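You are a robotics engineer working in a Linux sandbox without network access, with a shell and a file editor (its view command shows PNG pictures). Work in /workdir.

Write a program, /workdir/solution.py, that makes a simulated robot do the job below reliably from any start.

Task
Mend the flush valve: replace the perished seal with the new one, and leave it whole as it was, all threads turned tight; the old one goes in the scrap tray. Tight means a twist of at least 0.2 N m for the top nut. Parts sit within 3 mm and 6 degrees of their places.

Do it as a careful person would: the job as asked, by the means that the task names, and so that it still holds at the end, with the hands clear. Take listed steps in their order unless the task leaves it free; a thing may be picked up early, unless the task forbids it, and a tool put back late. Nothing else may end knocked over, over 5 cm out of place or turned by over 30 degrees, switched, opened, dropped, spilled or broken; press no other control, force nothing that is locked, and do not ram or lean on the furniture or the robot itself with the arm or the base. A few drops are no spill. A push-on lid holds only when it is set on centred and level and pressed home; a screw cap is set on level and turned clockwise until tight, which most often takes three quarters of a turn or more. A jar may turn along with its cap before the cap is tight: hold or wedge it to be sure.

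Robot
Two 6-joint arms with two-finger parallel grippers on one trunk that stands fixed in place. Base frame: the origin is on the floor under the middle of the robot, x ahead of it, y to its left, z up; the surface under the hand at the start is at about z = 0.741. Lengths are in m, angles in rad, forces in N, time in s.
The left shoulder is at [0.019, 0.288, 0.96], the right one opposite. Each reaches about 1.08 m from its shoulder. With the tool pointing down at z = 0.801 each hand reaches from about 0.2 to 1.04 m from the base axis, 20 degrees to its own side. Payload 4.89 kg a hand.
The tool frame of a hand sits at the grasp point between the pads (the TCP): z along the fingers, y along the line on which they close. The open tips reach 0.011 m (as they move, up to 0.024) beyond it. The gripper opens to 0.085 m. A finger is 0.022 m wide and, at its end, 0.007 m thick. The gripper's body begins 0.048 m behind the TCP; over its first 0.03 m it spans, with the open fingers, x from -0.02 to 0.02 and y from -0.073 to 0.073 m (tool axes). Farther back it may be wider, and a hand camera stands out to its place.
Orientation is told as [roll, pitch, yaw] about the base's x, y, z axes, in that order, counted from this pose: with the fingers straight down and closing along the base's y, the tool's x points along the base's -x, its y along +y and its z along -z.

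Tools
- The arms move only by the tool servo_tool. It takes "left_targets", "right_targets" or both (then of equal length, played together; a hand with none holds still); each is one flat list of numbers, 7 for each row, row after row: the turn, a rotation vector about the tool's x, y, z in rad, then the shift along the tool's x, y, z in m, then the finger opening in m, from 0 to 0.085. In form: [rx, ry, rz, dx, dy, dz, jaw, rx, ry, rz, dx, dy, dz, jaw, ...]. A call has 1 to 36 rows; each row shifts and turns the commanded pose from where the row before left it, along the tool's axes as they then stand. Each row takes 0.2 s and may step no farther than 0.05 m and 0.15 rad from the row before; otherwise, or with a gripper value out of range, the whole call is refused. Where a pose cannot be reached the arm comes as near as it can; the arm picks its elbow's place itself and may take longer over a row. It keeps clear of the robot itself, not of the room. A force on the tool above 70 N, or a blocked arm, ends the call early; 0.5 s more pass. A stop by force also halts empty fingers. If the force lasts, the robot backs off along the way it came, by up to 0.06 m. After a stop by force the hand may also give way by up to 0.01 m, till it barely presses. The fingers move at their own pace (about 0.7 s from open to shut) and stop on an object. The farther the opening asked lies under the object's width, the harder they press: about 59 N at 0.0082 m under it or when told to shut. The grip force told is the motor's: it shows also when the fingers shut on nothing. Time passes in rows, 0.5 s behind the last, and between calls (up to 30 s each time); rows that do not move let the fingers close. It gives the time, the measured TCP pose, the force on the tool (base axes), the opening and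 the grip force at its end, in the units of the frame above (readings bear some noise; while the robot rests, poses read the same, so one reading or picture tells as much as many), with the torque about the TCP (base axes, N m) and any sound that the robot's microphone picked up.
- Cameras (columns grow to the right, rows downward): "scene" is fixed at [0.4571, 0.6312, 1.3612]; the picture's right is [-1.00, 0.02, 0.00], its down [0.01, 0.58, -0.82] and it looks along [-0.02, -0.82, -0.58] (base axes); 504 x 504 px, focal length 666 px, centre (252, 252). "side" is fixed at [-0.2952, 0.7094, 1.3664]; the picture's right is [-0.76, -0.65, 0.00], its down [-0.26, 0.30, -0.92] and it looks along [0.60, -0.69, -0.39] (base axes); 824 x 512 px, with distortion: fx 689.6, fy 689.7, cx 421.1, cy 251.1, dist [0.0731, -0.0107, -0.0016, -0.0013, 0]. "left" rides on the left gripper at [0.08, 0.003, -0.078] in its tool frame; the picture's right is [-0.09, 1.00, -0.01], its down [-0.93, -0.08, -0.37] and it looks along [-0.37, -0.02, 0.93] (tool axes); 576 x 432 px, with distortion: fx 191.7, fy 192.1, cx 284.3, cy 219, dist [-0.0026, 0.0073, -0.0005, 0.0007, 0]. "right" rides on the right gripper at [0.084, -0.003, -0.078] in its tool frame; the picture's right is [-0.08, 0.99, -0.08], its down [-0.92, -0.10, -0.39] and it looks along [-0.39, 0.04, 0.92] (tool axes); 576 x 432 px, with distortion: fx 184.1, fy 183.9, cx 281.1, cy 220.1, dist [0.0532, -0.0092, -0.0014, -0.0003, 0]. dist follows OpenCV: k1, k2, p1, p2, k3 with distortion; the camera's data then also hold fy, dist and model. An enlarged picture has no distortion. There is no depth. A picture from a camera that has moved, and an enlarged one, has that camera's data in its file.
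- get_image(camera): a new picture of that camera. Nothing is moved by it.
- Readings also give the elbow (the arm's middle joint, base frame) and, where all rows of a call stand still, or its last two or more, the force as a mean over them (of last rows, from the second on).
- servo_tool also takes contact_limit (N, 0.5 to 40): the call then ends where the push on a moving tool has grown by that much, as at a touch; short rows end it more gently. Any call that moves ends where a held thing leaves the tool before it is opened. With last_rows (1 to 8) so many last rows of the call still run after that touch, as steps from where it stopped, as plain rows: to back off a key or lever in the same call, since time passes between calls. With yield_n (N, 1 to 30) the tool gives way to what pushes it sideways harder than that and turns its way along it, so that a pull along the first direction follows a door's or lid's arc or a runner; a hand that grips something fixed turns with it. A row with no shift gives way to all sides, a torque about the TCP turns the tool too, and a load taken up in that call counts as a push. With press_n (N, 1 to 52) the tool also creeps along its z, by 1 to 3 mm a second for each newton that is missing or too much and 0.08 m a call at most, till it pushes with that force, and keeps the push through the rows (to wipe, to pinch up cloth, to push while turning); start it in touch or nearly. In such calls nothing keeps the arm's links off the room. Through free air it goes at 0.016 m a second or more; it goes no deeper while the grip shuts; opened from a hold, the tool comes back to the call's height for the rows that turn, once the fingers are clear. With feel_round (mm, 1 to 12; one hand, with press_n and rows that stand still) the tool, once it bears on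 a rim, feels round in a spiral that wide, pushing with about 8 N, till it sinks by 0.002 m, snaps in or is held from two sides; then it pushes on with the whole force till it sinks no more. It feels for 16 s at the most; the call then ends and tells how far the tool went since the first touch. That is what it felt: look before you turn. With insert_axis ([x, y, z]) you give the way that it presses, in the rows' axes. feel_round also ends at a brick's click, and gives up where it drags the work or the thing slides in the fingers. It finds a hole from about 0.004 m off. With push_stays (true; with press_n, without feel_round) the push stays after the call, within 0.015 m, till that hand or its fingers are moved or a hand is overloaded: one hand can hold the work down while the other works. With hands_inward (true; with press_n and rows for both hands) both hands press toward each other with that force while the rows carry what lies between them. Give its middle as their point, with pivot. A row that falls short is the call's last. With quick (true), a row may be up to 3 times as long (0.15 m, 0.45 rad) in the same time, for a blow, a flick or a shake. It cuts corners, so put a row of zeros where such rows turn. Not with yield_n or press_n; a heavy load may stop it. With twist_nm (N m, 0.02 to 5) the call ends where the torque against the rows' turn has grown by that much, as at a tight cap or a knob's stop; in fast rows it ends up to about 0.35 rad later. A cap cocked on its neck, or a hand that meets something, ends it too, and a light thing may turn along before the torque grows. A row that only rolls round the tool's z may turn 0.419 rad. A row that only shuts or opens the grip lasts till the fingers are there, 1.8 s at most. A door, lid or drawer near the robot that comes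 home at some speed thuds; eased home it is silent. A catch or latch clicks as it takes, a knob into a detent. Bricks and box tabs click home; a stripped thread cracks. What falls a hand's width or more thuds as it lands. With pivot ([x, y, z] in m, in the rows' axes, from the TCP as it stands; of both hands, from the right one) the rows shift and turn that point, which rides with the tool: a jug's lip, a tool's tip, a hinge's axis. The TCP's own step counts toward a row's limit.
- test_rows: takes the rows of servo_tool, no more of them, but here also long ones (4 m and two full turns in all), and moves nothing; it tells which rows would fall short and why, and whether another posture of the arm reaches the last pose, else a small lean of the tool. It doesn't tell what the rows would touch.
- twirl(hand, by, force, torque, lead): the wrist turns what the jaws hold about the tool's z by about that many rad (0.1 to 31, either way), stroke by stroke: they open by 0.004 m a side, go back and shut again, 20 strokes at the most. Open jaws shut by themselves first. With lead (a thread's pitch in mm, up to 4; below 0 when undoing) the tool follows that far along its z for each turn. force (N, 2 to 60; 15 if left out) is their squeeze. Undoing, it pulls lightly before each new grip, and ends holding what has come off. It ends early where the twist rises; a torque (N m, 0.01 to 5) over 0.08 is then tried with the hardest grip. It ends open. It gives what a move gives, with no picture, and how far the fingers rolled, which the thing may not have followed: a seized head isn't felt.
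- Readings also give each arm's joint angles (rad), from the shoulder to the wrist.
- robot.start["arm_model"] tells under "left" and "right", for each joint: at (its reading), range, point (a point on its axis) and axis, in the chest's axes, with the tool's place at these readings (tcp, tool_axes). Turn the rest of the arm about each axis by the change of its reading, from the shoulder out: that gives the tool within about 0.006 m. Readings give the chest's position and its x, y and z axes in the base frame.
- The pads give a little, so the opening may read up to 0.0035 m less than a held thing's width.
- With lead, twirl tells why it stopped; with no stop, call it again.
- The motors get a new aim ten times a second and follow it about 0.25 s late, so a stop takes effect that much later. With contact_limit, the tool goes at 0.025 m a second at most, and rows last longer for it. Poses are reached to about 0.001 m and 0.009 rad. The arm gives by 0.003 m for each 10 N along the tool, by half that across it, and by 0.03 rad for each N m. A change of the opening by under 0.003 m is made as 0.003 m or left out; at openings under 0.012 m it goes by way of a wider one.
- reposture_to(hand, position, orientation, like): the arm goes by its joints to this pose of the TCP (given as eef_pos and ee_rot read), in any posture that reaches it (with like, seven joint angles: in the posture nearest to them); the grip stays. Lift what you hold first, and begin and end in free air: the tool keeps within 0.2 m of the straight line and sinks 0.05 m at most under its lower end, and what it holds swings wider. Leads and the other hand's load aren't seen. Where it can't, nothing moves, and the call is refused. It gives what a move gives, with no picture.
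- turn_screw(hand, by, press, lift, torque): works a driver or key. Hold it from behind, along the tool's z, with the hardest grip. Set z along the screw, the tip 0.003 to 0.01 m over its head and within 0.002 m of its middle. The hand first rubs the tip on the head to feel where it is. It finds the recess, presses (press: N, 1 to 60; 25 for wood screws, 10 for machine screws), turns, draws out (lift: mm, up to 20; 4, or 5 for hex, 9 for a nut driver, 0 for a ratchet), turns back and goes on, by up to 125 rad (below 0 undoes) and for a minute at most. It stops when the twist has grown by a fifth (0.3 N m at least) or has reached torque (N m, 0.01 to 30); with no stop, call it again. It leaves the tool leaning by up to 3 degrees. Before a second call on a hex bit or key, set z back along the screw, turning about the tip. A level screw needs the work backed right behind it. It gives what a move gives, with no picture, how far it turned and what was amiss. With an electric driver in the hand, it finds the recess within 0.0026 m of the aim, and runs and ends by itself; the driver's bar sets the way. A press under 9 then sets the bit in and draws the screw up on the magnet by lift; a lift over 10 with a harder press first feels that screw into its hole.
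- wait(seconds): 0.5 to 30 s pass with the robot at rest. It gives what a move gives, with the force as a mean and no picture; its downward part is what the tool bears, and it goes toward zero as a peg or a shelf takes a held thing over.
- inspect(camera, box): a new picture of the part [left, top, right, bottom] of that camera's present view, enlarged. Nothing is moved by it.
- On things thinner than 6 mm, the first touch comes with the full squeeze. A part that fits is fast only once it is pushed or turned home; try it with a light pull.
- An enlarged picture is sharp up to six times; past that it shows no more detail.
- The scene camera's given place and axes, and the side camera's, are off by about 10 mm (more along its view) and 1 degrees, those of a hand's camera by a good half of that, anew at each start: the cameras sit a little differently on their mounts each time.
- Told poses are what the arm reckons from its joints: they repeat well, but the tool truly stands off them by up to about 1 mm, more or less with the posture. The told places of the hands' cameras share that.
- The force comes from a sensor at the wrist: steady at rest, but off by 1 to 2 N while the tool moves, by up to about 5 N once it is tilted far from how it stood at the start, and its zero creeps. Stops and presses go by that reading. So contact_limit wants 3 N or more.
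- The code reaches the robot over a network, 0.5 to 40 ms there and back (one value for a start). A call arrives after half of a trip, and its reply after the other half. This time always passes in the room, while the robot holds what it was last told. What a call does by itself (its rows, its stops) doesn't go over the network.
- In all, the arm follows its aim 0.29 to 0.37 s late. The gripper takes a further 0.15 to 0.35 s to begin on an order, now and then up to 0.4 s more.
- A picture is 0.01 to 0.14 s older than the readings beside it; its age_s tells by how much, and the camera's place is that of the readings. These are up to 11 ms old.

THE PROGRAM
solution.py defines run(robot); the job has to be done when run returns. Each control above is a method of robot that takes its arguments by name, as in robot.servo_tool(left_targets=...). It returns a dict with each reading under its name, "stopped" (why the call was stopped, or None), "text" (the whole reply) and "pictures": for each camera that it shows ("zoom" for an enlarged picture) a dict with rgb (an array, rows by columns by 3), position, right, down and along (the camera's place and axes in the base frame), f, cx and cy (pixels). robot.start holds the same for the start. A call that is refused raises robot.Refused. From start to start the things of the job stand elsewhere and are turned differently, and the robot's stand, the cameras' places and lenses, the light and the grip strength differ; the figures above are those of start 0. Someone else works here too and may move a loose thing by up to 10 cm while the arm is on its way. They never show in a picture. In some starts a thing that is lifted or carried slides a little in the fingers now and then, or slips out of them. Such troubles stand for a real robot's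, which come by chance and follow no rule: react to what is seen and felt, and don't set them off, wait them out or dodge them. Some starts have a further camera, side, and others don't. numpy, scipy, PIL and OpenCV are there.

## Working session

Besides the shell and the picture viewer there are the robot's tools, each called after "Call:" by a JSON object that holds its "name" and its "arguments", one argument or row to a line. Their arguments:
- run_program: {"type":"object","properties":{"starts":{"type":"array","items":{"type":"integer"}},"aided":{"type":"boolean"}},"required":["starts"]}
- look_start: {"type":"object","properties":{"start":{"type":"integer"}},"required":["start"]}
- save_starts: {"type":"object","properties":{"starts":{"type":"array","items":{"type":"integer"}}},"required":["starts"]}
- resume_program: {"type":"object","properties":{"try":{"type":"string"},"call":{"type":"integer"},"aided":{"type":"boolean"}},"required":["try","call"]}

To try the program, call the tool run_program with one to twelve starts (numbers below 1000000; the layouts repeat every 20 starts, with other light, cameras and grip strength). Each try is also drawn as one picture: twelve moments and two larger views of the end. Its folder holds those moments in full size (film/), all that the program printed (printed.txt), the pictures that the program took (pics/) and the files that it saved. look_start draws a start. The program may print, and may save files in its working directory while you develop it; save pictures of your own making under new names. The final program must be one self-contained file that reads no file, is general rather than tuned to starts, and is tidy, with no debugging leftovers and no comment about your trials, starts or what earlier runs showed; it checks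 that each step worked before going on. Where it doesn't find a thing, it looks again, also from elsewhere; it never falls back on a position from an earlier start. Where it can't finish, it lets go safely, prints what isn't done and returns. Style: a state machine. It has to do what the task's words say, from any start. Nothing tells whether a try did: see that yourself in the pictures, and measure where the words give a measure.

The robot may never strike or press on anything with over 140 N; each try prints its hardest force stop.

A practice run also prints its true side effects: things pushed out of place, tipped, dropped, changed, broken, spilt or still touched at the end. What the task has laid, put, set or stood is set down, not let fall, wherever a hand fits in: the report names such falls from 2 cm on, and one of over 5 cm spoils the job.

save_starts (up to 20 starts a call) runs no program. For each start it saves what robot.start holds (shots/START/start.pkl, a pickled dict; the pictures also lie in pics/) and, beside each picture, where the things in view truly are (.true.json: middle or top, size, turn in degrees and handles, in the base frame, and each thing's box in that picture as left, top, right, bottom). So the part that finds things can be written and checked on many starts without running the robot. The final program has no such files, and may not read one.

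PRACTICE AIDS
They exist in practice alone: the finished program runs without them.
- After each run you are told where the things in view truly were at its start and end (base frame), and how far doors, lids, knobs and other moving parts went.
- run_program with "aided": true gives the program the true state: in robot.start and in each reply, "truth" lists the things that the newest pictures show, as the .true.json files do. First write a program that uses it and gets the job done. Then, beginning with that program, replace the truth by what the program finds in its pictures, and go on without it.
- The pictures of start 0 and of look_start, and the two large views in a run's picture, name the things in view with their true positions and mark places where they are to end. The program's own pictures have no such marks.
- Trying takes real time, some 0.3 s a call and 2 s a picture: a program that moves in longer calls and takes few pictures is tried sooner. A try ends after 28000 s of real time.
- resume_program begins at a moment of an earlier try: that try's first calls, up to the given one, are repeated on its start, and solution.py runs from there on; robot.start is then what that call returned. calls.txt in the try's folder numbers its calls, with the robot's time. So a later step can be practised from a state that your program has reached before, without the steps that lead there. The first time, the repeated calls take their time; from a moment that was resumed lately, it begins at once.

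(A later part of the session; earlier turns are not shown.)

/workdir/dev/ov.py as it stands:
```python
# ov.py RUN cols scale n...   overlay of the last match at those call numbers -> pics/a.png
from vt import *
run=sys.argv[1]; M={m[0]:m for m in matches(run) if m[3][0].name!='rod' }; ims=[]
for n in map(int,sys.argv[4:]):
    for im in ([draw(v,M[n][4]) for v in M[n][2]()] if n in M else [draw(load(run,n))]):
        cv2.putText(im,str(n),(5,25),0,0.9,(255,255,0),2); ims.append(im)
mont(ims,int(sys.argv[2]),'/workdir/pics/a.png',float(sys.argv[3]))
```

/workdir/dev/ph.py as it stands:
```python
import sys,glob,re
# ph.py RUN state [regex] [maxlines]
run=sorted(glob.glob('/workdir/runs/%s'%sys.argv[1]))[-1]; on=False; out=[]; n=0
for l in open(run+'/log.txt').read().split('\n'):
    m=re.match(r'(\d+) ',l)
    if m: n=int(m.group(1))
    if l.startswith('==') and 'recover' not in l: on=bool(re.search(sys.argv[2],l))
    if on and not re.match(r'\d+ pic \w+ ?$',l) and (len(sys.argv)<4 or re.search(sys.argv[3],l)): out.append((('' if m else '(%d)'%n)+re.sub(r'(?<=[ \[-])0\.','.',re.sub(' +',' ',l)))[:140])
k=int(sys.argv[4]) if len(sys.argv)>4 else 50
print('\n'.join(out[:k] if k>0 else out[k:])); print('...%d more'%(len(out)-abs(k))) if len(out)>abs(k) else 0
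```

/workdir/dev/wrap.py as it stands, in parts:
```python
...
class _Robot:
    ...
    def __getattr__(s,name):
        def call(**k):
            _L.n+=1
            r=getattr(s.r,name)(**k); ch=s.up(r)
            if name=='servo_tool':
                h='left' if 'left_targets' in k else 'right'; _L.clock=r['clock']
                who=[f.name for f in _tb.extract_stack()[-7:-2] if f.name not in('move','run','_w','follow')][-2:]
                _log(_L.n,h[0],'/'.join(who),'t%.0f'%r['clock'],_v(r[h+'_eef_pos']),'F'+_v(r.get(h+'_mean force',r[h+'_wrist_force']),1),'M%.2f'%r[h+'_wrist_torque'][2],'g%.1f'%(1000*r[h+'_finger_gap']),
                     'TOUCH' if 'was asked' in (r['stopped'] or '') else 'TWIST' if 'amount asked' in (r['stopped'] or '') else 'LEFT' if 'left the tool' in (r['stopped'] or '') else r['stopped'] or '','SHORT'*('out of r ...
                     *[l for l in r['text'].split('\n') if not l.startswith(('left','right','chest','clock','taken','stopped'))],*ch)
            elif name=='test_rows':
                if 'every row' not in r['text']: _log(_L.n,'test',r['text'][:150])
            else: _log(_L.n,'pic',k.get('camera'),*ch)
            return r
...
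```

Call:
{"name": "run_program", "arguments": {
  "starts": [28,29,32,33],
  "aided": true
}}

```text
start 28: the program ran to its end; ended at 745 s after 785 calls; force stops 0; side effects: fv worn was dropped, not set down; picture: runs/019_start28/film.png
truly, at the start (base frame, m): new seal middle [0.477, 0.111, 0.771], turned -99.0 degrees; lift tube middle [0.425, -0.084, 0.814], turned -92.0 degrees; valve float middle [0.425, -0.084, 0.8], turned -92.0 degrees; valve housing middle [0.425, -0.084, 0.815], turned -92.0 degrees; top nut middle [0.425, -0.084, 0.874], turned -92.0 degrees; perished seal middle [0.425, -0.084, 0.78], turned -92.0 degrees; scrap top [0.455, -0.283, 0.761], turned 2.0 degrees; valve leaflet middle [0.738, -0.217, 0.877], turned -102.0 degrees; scrap tray middle [0.455, -0.283, 0.769], turned 2.0 degrees; yellow t-shirt middle [0.625, 0.342, 0.772], its own corners (two of the hem, then the upper outer ends) [[0.563, 0.363, 0.746], [0.588, 0.274, 0.746], [0.618, 0.246, 0.746], [0.585, 0.426, 0.746]], the middle of its top edge [0.724, 0.318, 0.746], 20% lying open; fire extinguisher middle [0.586, -0.646, 0.911], turned 178.0 degrees; flush valve base middle [0.425, -0.084, 0.816], turned -92.0 degrees; valve board middle [0.388, -0.083, 0.756], turned -92.0 degrees
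truly, at the end (base frame, m): new seal middle [0.425, -0.084, 0.874], turned -100.0 degrees; lift tube middle [0.307, 0.068, 0.788], turned -155.0 degrees; valve float middle [0.306, 0.068, 0.774], turned -149.0 degrees; valve housing middle [0.296, -0.08, 0.808], turned -172.0 degrees; top nut middle [0.308, -0.2, 0.765], turned -88.0 degrees; perished seal middle [0.407, -0.303, 0.782], turned -137.0 degrees; scrap top [0.455, -0.283, 0.761], turned 2.0 degrees; scrap tray middle [0.455, -0.283, 0.769], turned 2.0 degrees; fire extinguisher middle [0.586, -0.646, 0.911], turned 178.0 degrees; valve leaflet middle [0.738, -0.217, 0.877], turned -102.0 degrees; yellow t-shirt middle [0.625, 0.342, 0.772], its own corners (two of the hem, then the upper outer ends) [[0.563, 0.363, 0.746], [0.588, 0.274, 0.746], [0.618, 0.246, 0.746], [0.585, 0.426, 0.746]], the middle of its top edge [0.724, 0.318, 0.746], 20% lying open; flush valve base middle [0.425, -0.085, 0.816], turned -92.0 degrees; valve board middle [0.388, -0.083, 0.756], turned -92.0 degrees
Setback while trying to set the nut aside: INJECTED
Setback while trying to take off the housing: INJECTED
Setback while trying to take off the tube and the float: INJECTED
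Setback while trying to pull off the old seal: INJECTED
Setback while trying to put the old seal in the scrap tray: INJECTED
Setback while trying to start the new seal on the rod: INJECTED
Setback while trying to start the new seal on the rod: the new seal is nowhere to be seen
Setback while trying to start the new seal on the rod: the new seal is nowhere to be seen
Setback while trying to start the new seal on the rod: the new seal is nowhere to be seen
Setback while trying to start the new seal on the rod: the new seal is nowhere to be seen
Not done: start the new seal on the rod; push the new seal home; put back the tube and the float; put back the housing; start the nut on its thread; turn the housing as it was; tighten the nut; inspect the work

start 29: the program ran to its end; ended at 1643 s after 1829 calls; force stops 0; side effects: fv housing on the floor; picture: runs/019_start29/film.png
truly, at the start (base frame, m): new seal middle [0.6, 0.073, 0.771], turned 82.0 degrees; lift tube middle [0.522, -0.121, 0.818], turned -99.0 degrees; valve float middle [0.522, -0.121, 0.803], turned -99.0 degrees; valve housing middle [0.522, -0.121, 0.819], turned -99.0 degrees; top nut middle [0.522, -0.121, 0.882], turned -99.0 degrees; perished seal middle [0.522, -0.121, 0.781], turned -99.0 degrees; scrap top [0.509, -0.349, 0.76], turned 1.0 degrees; scrap tray middle [0.509, -0.349, 0.769], turned 1.0 degrees; valve leaflet middle [0.758, -0.263, 0.876], turned -105.0 degrees; fire extinguisher middle [0.607, -0.699, 0.909], turned 171.0 degrees
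truly, at the end (base frame, m): new seal middle [0.523, -0.122, 0.781], turned 90.0 degrees; lift tube middle [0.522, -0.123, 0.818], turned -111.0 degrees; valve float middle [0.523, -0.123, 0.803], turned -99.0 degrees; valve housing middle [-0.505, -1.293, 0.04], turned -119.0 degrees; top nut middle [0.383, -0.229, 0.765], turned -98.0 degrees; perished seal middle [0.382, -0.018, 0.774], turned -166.0 degrees; scrap top [0.371, -0.054, 0.76], turned 31.0 degrees; scrap tray middle [0.371, -0.054, 0.769], turned 31.0 degrees; yellow t-shirt middle [0.771, 0.277, 0.771], its own corners (two of the hem, then the upper outer ends) [[0.712, 0.306, 0.745], [0.726, 0.215, 0.745], [0.751, 0.183, 0.744], [0.741, 0.366, 0.744]], the middle of its top edge [0.866, 0.24, 0.745], 20% lying open; flush valve base middle [0.523, -0.122, 0.82], turned -99.0 degrees; valve board middle [0.483, -0.114, 0.756], turned -99.0 degrees; fire extinguisher middle [0.607, -0.699, 0.909], turned 171.0 degrees; valve leaflet middle [0.758, -0.263, 0.876], turned -105.0 degrees
Setback while trying to set the nut aside: the left hand was stopped: stopped in row 31 (left hand): the arm was blocked (forearm on something outside); the commanded pose is now the measured one
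Setback while trying to take off the housing: INJECTED
Setback while trying to take off the tube and the float: INJECTED
Setback while trying to pull off the old seal: INJECTED
Setback while trying to put the old seal in the scrap tray: INJECTED
Setback while trying to put the old seal in the scrap tray: the fingers met something on their way to the old seal
Setback while trying to put the old seal in the scrap tray: the fingers met something on their way to the old seal
Setback while trying to put the old seal in the scrap tray: the fingers met something on their way to the old seal
Setback while trying to put the old seal in the scrap tray: the scrap tray is nowhere to be seen
Setback while trying to start the new seal on the rod: INJECTED
Setback while trying to put back the housing: the housing does not show from close by
Setback while trying to put back the housing: the housing does not show from close by
Setback while trying to put back the housing: the housing does not show from close by
Setback while trying to put back the housing: the housing does not show from close by
Setback while trying to put back the housing: the housing does not show from close by
Not done: put the old seal in the scrap tray; put back the housing; start the nut on its thread; turn the housing as it was; tighten the nut; inspect the work

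start 32: the program ran to its end; ended at 1161 s after 864 calls; force stops 0; side effects: fv worn was dropped, not set down; picture: runs/019_start32/film.png
truly, at the start (base frame, m): new seal middle [0.914, 0.219, 0.759], turned 81.0 degrees; lift tube middle [0.849, 0.028, 0.802], turned -98.0 degrees; valve float middle [0.849, 0.028, 0.788], turned -98.0 degrees; valve housing middle [0.849, 0.028, 0.803], turned -98.0 degrees; top nut middle [0.849, 0.028, 0.864], turned -11.0 degrees; perished seal middle [0.849, 0.028, 0.768], turned -98.0 degrees; scrap top [0.841, -0.172, 0.748], turned 110.0 degrees; scrap tray middle [0.841, -0.172, 0.756], turned 110.0 degrees
truly, at the end (base frame, m): new seal middle [0.849, 0.028, 0.768], turned -114.0 degrees; lift tube middle [0.849, 0.027, 0.803], turned -86.0 degrees; valve float middle [0.85, 0.028, 0.789], turned -74.0 degrees; valve housing middle [0.849, 0.028, 0.803], turned -99.0 degrees; top nut middle [0.849, 0.028, 0.863], turned -73.0 degrees; perished seal middle [0.808, -0.105, 0.759], turned -150.0 degrees; scrap top [0.842, -0.175, 0.748], turned 112.0 degrees; scrap tray middle [0.842, -0.175, 0.756], turned 112.0 degrees; flush valve base middle [0.849, 0.028, 0.804], turned -99.0 degrees; yellow t-shirt middle [1.092, 0.431, 0.76], its own corners (two of the hem, then the upper outer ends) [[1.033, 0.458, 0.734], [1.048, 0.367, 0.734], [1.074, 0.336, 0.733], [1.061, 0.518, 0.733]], the middle of its top edge [1.188, 0.396, 0.734], 20% lying open; valve board middle [0.812, 0.033, 0.744], turned -98.0 degrees; fire extinguisher middle [0.949, -0.544, 0.902], turned 172.0 degrees
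Setback while trying to set the nut aside: INJECTED
Setback while trying to set the nut aside: the left hand was stopped: stopped in row 16 (left hand): the held thing left the tool; the commanded pose is now the measured one
Setback while trying to take off the housing: INJECTED
Setback while trying to take off the tube and the float: INJECTED
Setback while trying to pull off the old seal: INJECTED
Setback while trying to put the old seal in the scrap tray: INJECTED
Setback while trying to put the old seal in the scrap tray: the fingers met something on their way to the old seal
Setback while trying to put the old seal in the scrap tray: the fingers met something on their way to the old seal
Setback while trying to put the old seal in the scrap tray: the fingers met something on their way to the old seal
Setback while trying to put the old seal in the scrap tray: the fingers met something on their way to the old seal
Setback while trying to start the new seal on the rod: INJECTED
Setback while trying to start the new seal on the rod: the left hand was stopped: stopped in row 21 (left hand): the held thing left the tool; the commanded pose is now the measured one
Setback while trying to start the new seal on the rod: the left fingers shut to 0.036 m, not 0.052 m
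Setback while trying to inspect the work: the fingers met something on their way to the old seal
Setback while trying to inspect the work: the fingers met something on their way to the old seal
Setback while trying to inspect the work: the nut does not sit in its place
Setback while trying to inspect the work: the nut does not sit in its place
Setback while trying to inspect the work: the nut does not sit in its place
Not done: put the old seal in the scrap tray; inspect the work

start 33: the program ran to its end; ended at 897 s after 627 calls; force stops 0; side effects: fv worn was dropped, not set down; picture: runs/019_start33/film.png
truly, at the start (base frame, m): new seal middle [0.696, 0.2, 0.76], turned 85.0 degrees; lift tube middle [0.708, -0.006, 0.806], turned -75.0 degrees; valve float middle [0.708, -0.006, 0.791], turned -75.0 degrees; valve housing middle [0.708, -0.006, 0.807], turned -75.0 degrees; top nut middle [0.708, -0.006, 0.87], turned 59.0 degrees; perished seal middle [0.708, -0.006, 0.77], turned -75.0 degrees; scrap top [0.767, -0.198, 0.75], turned -144.0 degrees; flush valve base middle [0.708, -0.006, 0.808], turned -75.0 degrees; valve board middle [0.671, -0.015, 0.745], turned -75.0 degrees; scrap tray middle [0.767, -0.198, 0.759], turned -144.0 degrees; valve leaflet middle [0.942, 0.144, 0.866], turned -73.0 degrees; yellow t-shirt middle [0.774, 0.46, 0.761], its own corners (two of the hem, then the upper outer ends) [[0.708, 0.462, 0.735], [0.758, 0.385, 0.735], [0.794, 0.366, 0.734], [0.71, 0.529, 0.734]], the middle of its top edge [0.875, 0.465, 0.735], 20% lying open
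truly, at the end (base frame, m): new seal middle [0.708, -0.006, 0.77], turned 82.0 degrees; lift tube middle [0.708, -0.005, 0.806], turned -98.0 degrees; valve float middle [0.709, -0.006, 0.791], turned -94.0 degrees; valve housing middle [0.709, -0.006, 0.806], turned -78.0 degrees; top nut middle [0.708, -0.006, 0.868], turned 13.0 degrees; perished seal middle [0.768, -0.21, 0.753], turned 165.0 degrees; scrap top [0.767, -0.198, 0.75], turned -144.0 degrees; scrap tray middle [0.767, -0.198, 0.759], turned -144.0 degrees; yellow t-shirt middle [0.774, 0.46, 0.761], its own corners (two of the hem, then the upper outer ends) [[0.708, 0.462, 0.735], [0.758, 0.385, 0.735], [0.794, 0.366, 0.734], [0.71, 0.529, 0.734]], the middle of its top edge [0.875, 0.465, 0.735], 20% lying open; flush valve base middle [0.708, -0.006, 0.808], turned -76.0 degrees; valve board middle [0.671, -0.016, 0.745], turned -75.0 degrees; fire extinguisher middle [1.024, -0.499, 0.898], turned -165.0 degrees
Setback while trying to set the nut aside: the left hand was stopped: stopped in row 31 (left hand): the arm was blocked (forearm on something outside); the commanded pose is now the measured one
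Setback while trying to take off the housing: INJECTED
Setback while trying to take off the tube and the float: INJECTED
Setback while trying to pull off the old seal: INJECTED
Setback while trying to put the old seal in the scrap tray: INJECTED
Setback while trying to start the new seal on the rod: INJECTED
Setback while trying to turn the housing as it was: the housing does not turn as it should
The valve is mended and the old seal is in the scrap tray.
```

```bash
cd /workdir && echo 33; python dev/ph.py 019_start33 'align' 'pillars|housing \[|shut|roll' 16; python dev/ph.py 019_start33 'park_nut' 'blocked' 2 | head -1; echo 28; python dev/ph.py 019_start28 'scrap_seal' 'ed seal|match fit|tray' 7; python dev/ph.py 019_start28 'start_seal' 'ew seal \[|match fit|INJ' 10; echo 29;  python dev/ph.py 019_start29 'park_housing' 'housing \[|INJ' 8;  python dev/ph.py 019_start29 'scrap_seal' 'ed seal \[|ap tray \[|shut|TOUCH|tray ' 16; echo 32; python dev/ph.py 019_start32 'scrap_seal' 'ed seal \[|ap tray \[|shut|TOUCH|match fit' 12
```

```text
33
(511) match see_pillars housing sup .77 d[.2 -.1 .0] tilt .2 ERR[.1 .4 -.1] ttilt 0
(511) pillars 42.7 -92.0
513 l shut/set_jaw t702 [709.9 -5.8 883.0] F[-1.0 -.5 3.7] M0.00 g28.1 hardest press of base, trunk or arm so far: 41 N stops so far: 1 {hou
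514 l align_housing/roll t703 [709.6 -5.6 883.1] F[-3.8 -.2 6.4] M-.21 g28.1 hardest press of base, trunk or arm so far: 41 N stops so far: 
(519) match see_pillars housing sup .82 d[-.5 .3 .0] tilt .1 ERR[.4 -.3 -.1] ttilt 0
(519) pillars 41.7 -93.0
521 l shut/set_jaw t714 [710.3 -5.3 882.5] F[-.6 -.5 2.7] M0.03 g28.9 hardest press of base, trunk or arm so far: 41 N stops so far: 1 {ft t
522 l align_housing/roll t715 [710.3 -5.4 882.7] F[.7 -.8 4.1] M-.46 g28.9 hardest press of base, trunk or arm so far: 41 N stops so far: 1 
(527) match see_pillars housing sup .78 d[-.9 .4 .0] tilt .2 ERR[.0 -.1 -.1] ttilt 0
(527) pillars 51.7 -83.0
529 l shut/set_jaw t725 [710.2 -6.3 882.9] F[-1.1 -2.1 2.4] M-.01 g28.1 hardest press of base, trunk or arm so far: 41 N stops so far: 1
530 l align_housing/roll t726 [710.2 -5.7 883.1] F[-.1 -2.6 3.3] M-.07 g28.1 hardest press of base, trunk or arm so far: 41 N stops so far: 
(535) match see_pillars housing sup .82 d[-.6 .3 .0] tilt .3 ERR[.2 -.2 -.1] ttilt 0
(535) pillars 51.2 -84.0
537 l shut/set_jaw t737 [710.4 -5.9 882.9] F[-.9 -1.8 2.2] M-.01 g28.5 hardest press of base, trunk or arm so far: 41 N stops so far: 1
538 l align_housing/roll t738 [710.0 -5.9 883.0] F[-1.2 -2.1 3.6] M-.12 g28.5 hardest press of base, trunk or arm so far: 41 N stops so far:
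...6 more
107 l _travel/travel t144 [574.5 69.3 789.2] F[-.9 -.8 -2.4] M0.28 g28.5 stopped in row 31 (left hand): the arm was blocked (forearm on some
28
429 r lookouts/_travel t562 [412.7 -305.3 984.8] F[-.4 -.7 .0] M0.02 g50.3 {ed seal [412 -306 961] y-121 t16}
430 r let_go/set_jaw t563 [412.7 -304.2 984.9] F[-.2 -.9 -.1] M0.04 g62.2 heard: thud {ed seal [407 -303 782] y-137 t50}
(443) tray ('[453.7 -284.6 758.1]', 'ERR[-1.3 -1.6]')
(444) match fit old seal sup .62 d[8.7 5.1 9.4] tilt .0 ERR[15.7 4.2 250.8] ttilt 50
(444) match fit old seal sup .43 d[-5.8 9.3 5.9] tilt 14.8 ERR[1.7 8.8 247.3] ttilt 50
(450) match fit new seal sup 1.00 d[.1 .6 -.9] tilt .0 ERR[.3 .4 .7] ttilt 0
(452) match fit new seal sup .95 d[-.0 .2 -.4] tilt .0 ERR[.3 .6 .3] ttilt 0
453 l shut/set_jaw t586 [472.5 113.4 783.5] F[-3.3 -4.0 -1.0] M0.32 g51.4 {ew seal [477 109 771] y-99 t0}
456 l offer/_travel t591 [420.2 -81.4 916.1] F[-1.6 -3.2 -1.3] M0.30 g51.4 {ew seal [424 -85 903] y-102 t0}
457 l let_go/set_jaw t592 [420.2 -81.3 916.0] F[-1.6 -3.4 -1.0] M0.30 g63.6 {ew seal [425 -84 874] y-100 t22}
(459)!! SETBACK Setback('INJECTED')
(471) match fit new seal sup .03 d[-.2 2.4 2.5] tilt .0 ERR[-.1 2.0 83.4] ttilt 22
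(471) match fit new seal sup .00 d[-11.0 -5.7 -3.9] tilt 21.0 ERR[-10.3 -6.9 76.9] ttilt 22
(548) match fit new seal sup .03 d[-1.0 -.9 -2.7] tilt .0 ERR[-.9 -1.3 78.3] ttilt 22
(548) match fit new seal sup .03 d[-11.4 -4.6 -5.7] tilt 20.6 ERR[-10.5 -5.6 75.1] ttilt 22
...6 more
29
170 l lift_off/lift t220 [522.1 -120.8 980.9] F[-1.4 1.0 -1.8] M-.01 g73.2 hardest press of base, trunk or arm so far: 54 N stops so far: 1 
173 l _travel/travel t226 [412.3 -86.8 830.2] F[.9 1.9 -.7] M0.08 g73.2 hardest press of base, trunk or arm so far: 54 N stops so far: 1 {ho
174 l let_go/set_jaw t227 [412.3 -86.8 830.2] F[.5 1.9 .2] M0.07 g85.3 hardest press of base, trunk or arm so far: 54 N stops so far: 1 {hou
(176)!! SETBACK Setback('INJECTED')
201 l _travel/travel t264 [418.2 52.0 978.9] F[1.2 1.5 -1.4] M-.04 g72.1 hardest press of base, trunk or arm so far: 54 N stops so far: 1 {h
202 l _travel/travel t267 [420.5 63.4 879.2] F[1.3 1.8 -1.4] M-.06 g72.1 hardest press of base, trunk or arm so far: 54 N stops so far: 1 {h
204 l _travel/travel t268 [421.3 63.1 873.4] F[1.1 1.7 -1.1] M-.06 g72.1 hardest press of base, trunk or arm so far: 54 N stops so far: 1 {h
205 l set_down/feel t271 [421.8 63.1 832.1] F[1.8 2.1 -.1] M-.09 g72.1 TOUCH hardest press of base, trunk or arm so far: 54 N stops so far: 
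...5 more
370 r lookouts/_travel t506 [465.6 -363.8 983.9] F[.3 .7 -1.0] M0.02 g54.8 hardest press of base, trunk or arm so far: 54 N stops so far: 1 
371 r let_go/set_jaw t507 [465.6 -363.7 983.9] F[.3 .7 -.8] M0.03 g66.7 hardest press of base, trunk or arm so far: 54 N stops so far: 1 {ed
(383) tray ('[509.0 -348.0 756.0]', 'ERR[.0 -.0]')
408 r approach/feel t535 [557.0 -318.5 796.5] F[.1 1.1 -.1] M0.02 g72.4 TOUCH hardest press of base, trunk or arm so far: 54 N stops so far:
(417) tray ('[509.0 -348.0 756.0]', 'ERR[-1.0 1.0]')
424 r approach/feel t553 [541.2 -332.1 802.2] F[1.1 .8 -1.0] M0.00 g72.4 TOUCH hardest press of base, trunk or arm so far: 54 N stops so far
(433) tray ('[509.0 -348.0 756.0]', 'ERR[-1.0 1.0]')
440 r approach/feel t570 [540.4 -330.9 801.2] F[.8 .3 -1.5] M0.04 g72.4 TOUCH hardest press of base, trunk or arm so far: 54 N stops so far:
(449) tray ('[509.0 -352.0 756.0]', 'ERR[-1.0 -1.0]')
458 r approach/settle t589 [539.0 -333.5 791.4] F[.3 .5 -1.3] M0.03 g72.4 hardest press of base, trunk or arm so far: 54 N stops so far: 1 {
460 r shut/set_jaw t595 [538.1 -333.3 790.9] F[1.2 .1 -.6] M0.05 g56.7 hardest press of base, trunk or arm so far: 54 N stops so far: 1 {ed 
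462 r _travel/travel t599 [465.5 -376.8 986.4] F[.2 .3 -1.7] M0.03 g56.7 hardest press of base, trunk or arm so far: 54 N stops so far: 1 {e
(463) tray None
465 r _travel/travel t601 [495.0 -409.7 1036.2] F[-.2 .7 -1.3] M0.02 g56.7 hardest press of base, trunk or arm so far: 54 N stops so far: 1 
(466) tray None
468 r _travel/travel t605 [469.8 -345.0 1036.6] F[.9 -.0 -1.6] M0.04 g56.7 hardest press of base, trunk or arm so far: 54 N stops so far: 1 
...20 more
32
400 r lookouts/_travel t584 [818.8 -105.2 950.8] F[-.8 .8 -.3] M-.05 g50.8 {ed seal [819 -105 928] y-117 t9}
401 r let_go/set_jaw t585 [818.8 -105.1 951.0] F[-.8 .7 -.1] M-.04 g62.8 {ed seal [808 -105 759] y-151 t29} {ap tray [841 -175 756] y112 t0}
(414) match fit old seal sup .00 d[.8 -18.2 -11.9] tilt .0 ERR[14.6 -15.7 218.1] ttilt 29
(414) match fit old seal sup .04 d[-7.3 3.5 -3.5] tilt 20.7 ERR[7.0 6.9 226.3] ttilt 29
(435) match fit old seal sup .55 d[14.4 -3.3 12.9] tilt .0 ERR[210.6 489.5 2.1] ttilt 29
(435) match fit old seal sup .64 d[5.9 -5.3 5.9] tilt 46.1 ERR[203.9 488.6 -5.8] ttilt 29
(461) match fit old seal sup .68 d[6.2 -8.3 -10.9] tilt .0 ERR[10.4 -15.5 -21.7] ttilt 29
(461) match fit old seal sup .68 d[4.9 -6.6 -7.3] tilt 2.4 ERR[9.1 -13.9 -18.1] ttilt 29
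(461) match fit old seal sup .67 d[-.7 .9 .0] tilt .0 ERR[6.5 -9.5 -10.8] ttilt 29
(473) match fit old seal sup .75 d[-1.0 2.2 -.6] tilt .0 ERR[5.5 -7.3 -11.4] ttilt 29
(473) match fit old seal sup .73 d[.0 -.0 .0] tilt .0 ERR[5.4 -7.0 -10.8] ttilt 29
476 r approach/feel t636 [813.8 -112.4 782.5] F[-.6 .6 1.6] M0.00 g72.0 TOUCH 
...26 more
```

```bash
cd /workdir && sed -i "s/'taken','stopped'))/'taken','stopped','hardest','stops so'))/" dev/wrap.py; sed -i -E 's/hardest press of base, trunk or arm so far: [0-9]+ N stops so far: [0-9]+//' runs/019*/log.txt; python dev/ph.py 019_start33 'align' ' l ' 7; grep -m1 calib runs/019_start33/log.txt; grep -h -A3 "align_housing/feel" runs/017*/log.txt | cut -c1-170 | head -8; echo 32; python dev/ph.py 019_start32 'start_seal' 'LEFT|shut|INJ|approach/feel|fit new seal sup (0.[789]|1)' 16;  python dev/ph.py 019_start32 'park_nut' 'LEFT|shut|INJ|review|set_down/feel' 12; cd dev; python ov.py 019_start32 3 0.5 461 473
```

```text
509 l _travel/travel t696 [710.0 -4.9 929.4] F[-.2 .0 .4] M0.00 g40.7 
512 l align_housing/feel t701 [710.5 -5.2 879.6] F[.1 -.3 .6] M0.01 g50.0 
513 l shut/set_jaw t702 [709.9 -5.8 883.0] F[-1.0 -.5 3.7] M0.00 g28.1 {housing [709 -5 807] y-95 t1}
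514 l align_housing/roll t703 [709.6 -5.6 883.1] F[-3.8 -.2 6.4] M-.21 g28.1 {top nut [709 -5 875] y125 t1}
515 l let_go/set_jaw t705 [709.5 -5.5 883.1] F[-.2 -.3 .4] M-.01 g50.3 {ve base [708 -6 808] y-74 t0}
516 l align_housing/lift t706 [710.4 -4.7 930.0] F[.0 -.5 .0] M-.02 g50.3 
517 l _travel/travel t708 [710.4 -4.7 929.9] F[-.1 -.3 -.2] M-.02 g50.3 
...27 more
   calib [708.0 -6.0 745.9] scale 0.9685 yaw 14.7 [-2.5 1.6 4.3 4.7 2.2 -0.2] ERR[0.0 0.0 -0.1] ttilt 0
32
(539) match fit new seal sup .98 d[-.1 .1 .2] tilt .0 ERR[-.1 .1 .8] ttilt 0
540 l approach/feel t715 [910.3 223.0 772.1] F[-2.5 -.4 .2] M0.19 g72.0 
(541) match fit new seal sup .95 d[.5 -.5 .1] tilt .0 ERR[.4 -.4 .9] ttilt 0
544 l shut/set_jaw t719 [910.0 222.5 772.2] F[-2.4 -.3 -.1] M0.20 g51.6 
(549)!! SETBACK Setback('INJECTED')
(563) match fit new seal sup .99 d[4.4 4.0 11.7] tilt .0 ERR[-.4 -.2 .9] ttilt 0
(566) match fit new seal sup 1.00 d[.6 -.8 -.4] tilt .0 ERR[.2 -1.0 .4] ttilt 0
568 l approach/feel t744 [913.7 219.6 776.7] F[-.5 .5 -.1] M0.00 g72.0 
(569) match fit new seal sup .99 d[.0 .1 -.1] tilt .0 ERR[.2 -.9 .3] ttilt 0
572 l shut/set_jaw t748 [914.0 218.8 775.8] F[-.8 .3 .2] M0.00 g51.2 
574 l _travel/travel t753 [850.0 27.0 903.0] F[-1.2 -.2 -.2] M0.01 g36.0 LEFT heard: thud {ew seal [861 77 755] y-120 t171}
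(589) match fit new seal sup .72 d[5.0 .7 8.6] tilt .0 ERR[.2 -.4 1.8] ttilt 171
(590) match fit new seal sup 1.00 d[-13.7 4.2 6.8] tilt 8.7 ERR[1.7 -.6 -.0] ttilt 171
(593) match fit new seal sup .97 d[-.9 -.3 2.3] tilt 8.7 ERR[.7 -.9 2.3] ttilt 171
596 l approach/feel t775 [863.4 78.5 774.7] F[-1.3 .3 1.0] M0.05 g72.0 
(597) match fit new seal sup .94 d[-.1 .2 -.0] tilt 8.7 ERR[.5 -.7 2.3] ttilt 171
...6 more
(104)!! SETBACK Setback('INJECTED')
128 l shut/set_jaw t172 [726.5 96.4 776.1] F[-2.0 -1.5 .4] M0.16 g27.9 
130 l _travel/travel t176 [740.7 142.7 920.1] F[-.1 -.5 -.3] M-.02 g11.6 LEFT heard: thud {top nut [761 195 753] y-47 t180}
154 l shut/set_jaw t201 [754.0 202.0 771.0] F[-1.6 -1.3 -.0] M0.18 g27.9 
(157) match review_load nut sup .92 d[.5 .3 -.3] tilt 88.4 ERR[.4 1.3 -.5] ttilt 90
159 l set_down/feel t213 [763.2 216.1 769.2] F[-2.4 -3.5 .3] M0.22 g27.9 TOUCH {top nut [759 199 759] y130 t91}
170 l shut/set_jaw t229 [760.3 189.4 776.6] F[1.3 1.2 .1] M0.06 g27.2 
(173) match review_load nut sup .61 d[-.3 -2.6 -3.2] tilt 1.8 ERR[-.5 -.8 -5.8] ttilt 1
(173) match review_load nut sup .82 d[-.5 -3.7 -3.1] tilt 9.5 ERR[-.5 -.8 -5.9] ttilt 1
175 l set_down/feel t242 [765.2 217.7 769.0] F[-1.6 -3.0 .6] M0.16 g27.2 TOUCH {top nut [761 202 757] y-121 t10}
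187 l shut/set_jaw t260 [762.8 203.2 771.8] F[-.6 -.3 .1] M-.01 g27.2 
(192) match review_load nut sup 1.00 d[.3 -1.2 -.9] tilt .5 ERR[1.2 -1.8 -.0] ttilt 0
...1 more
```

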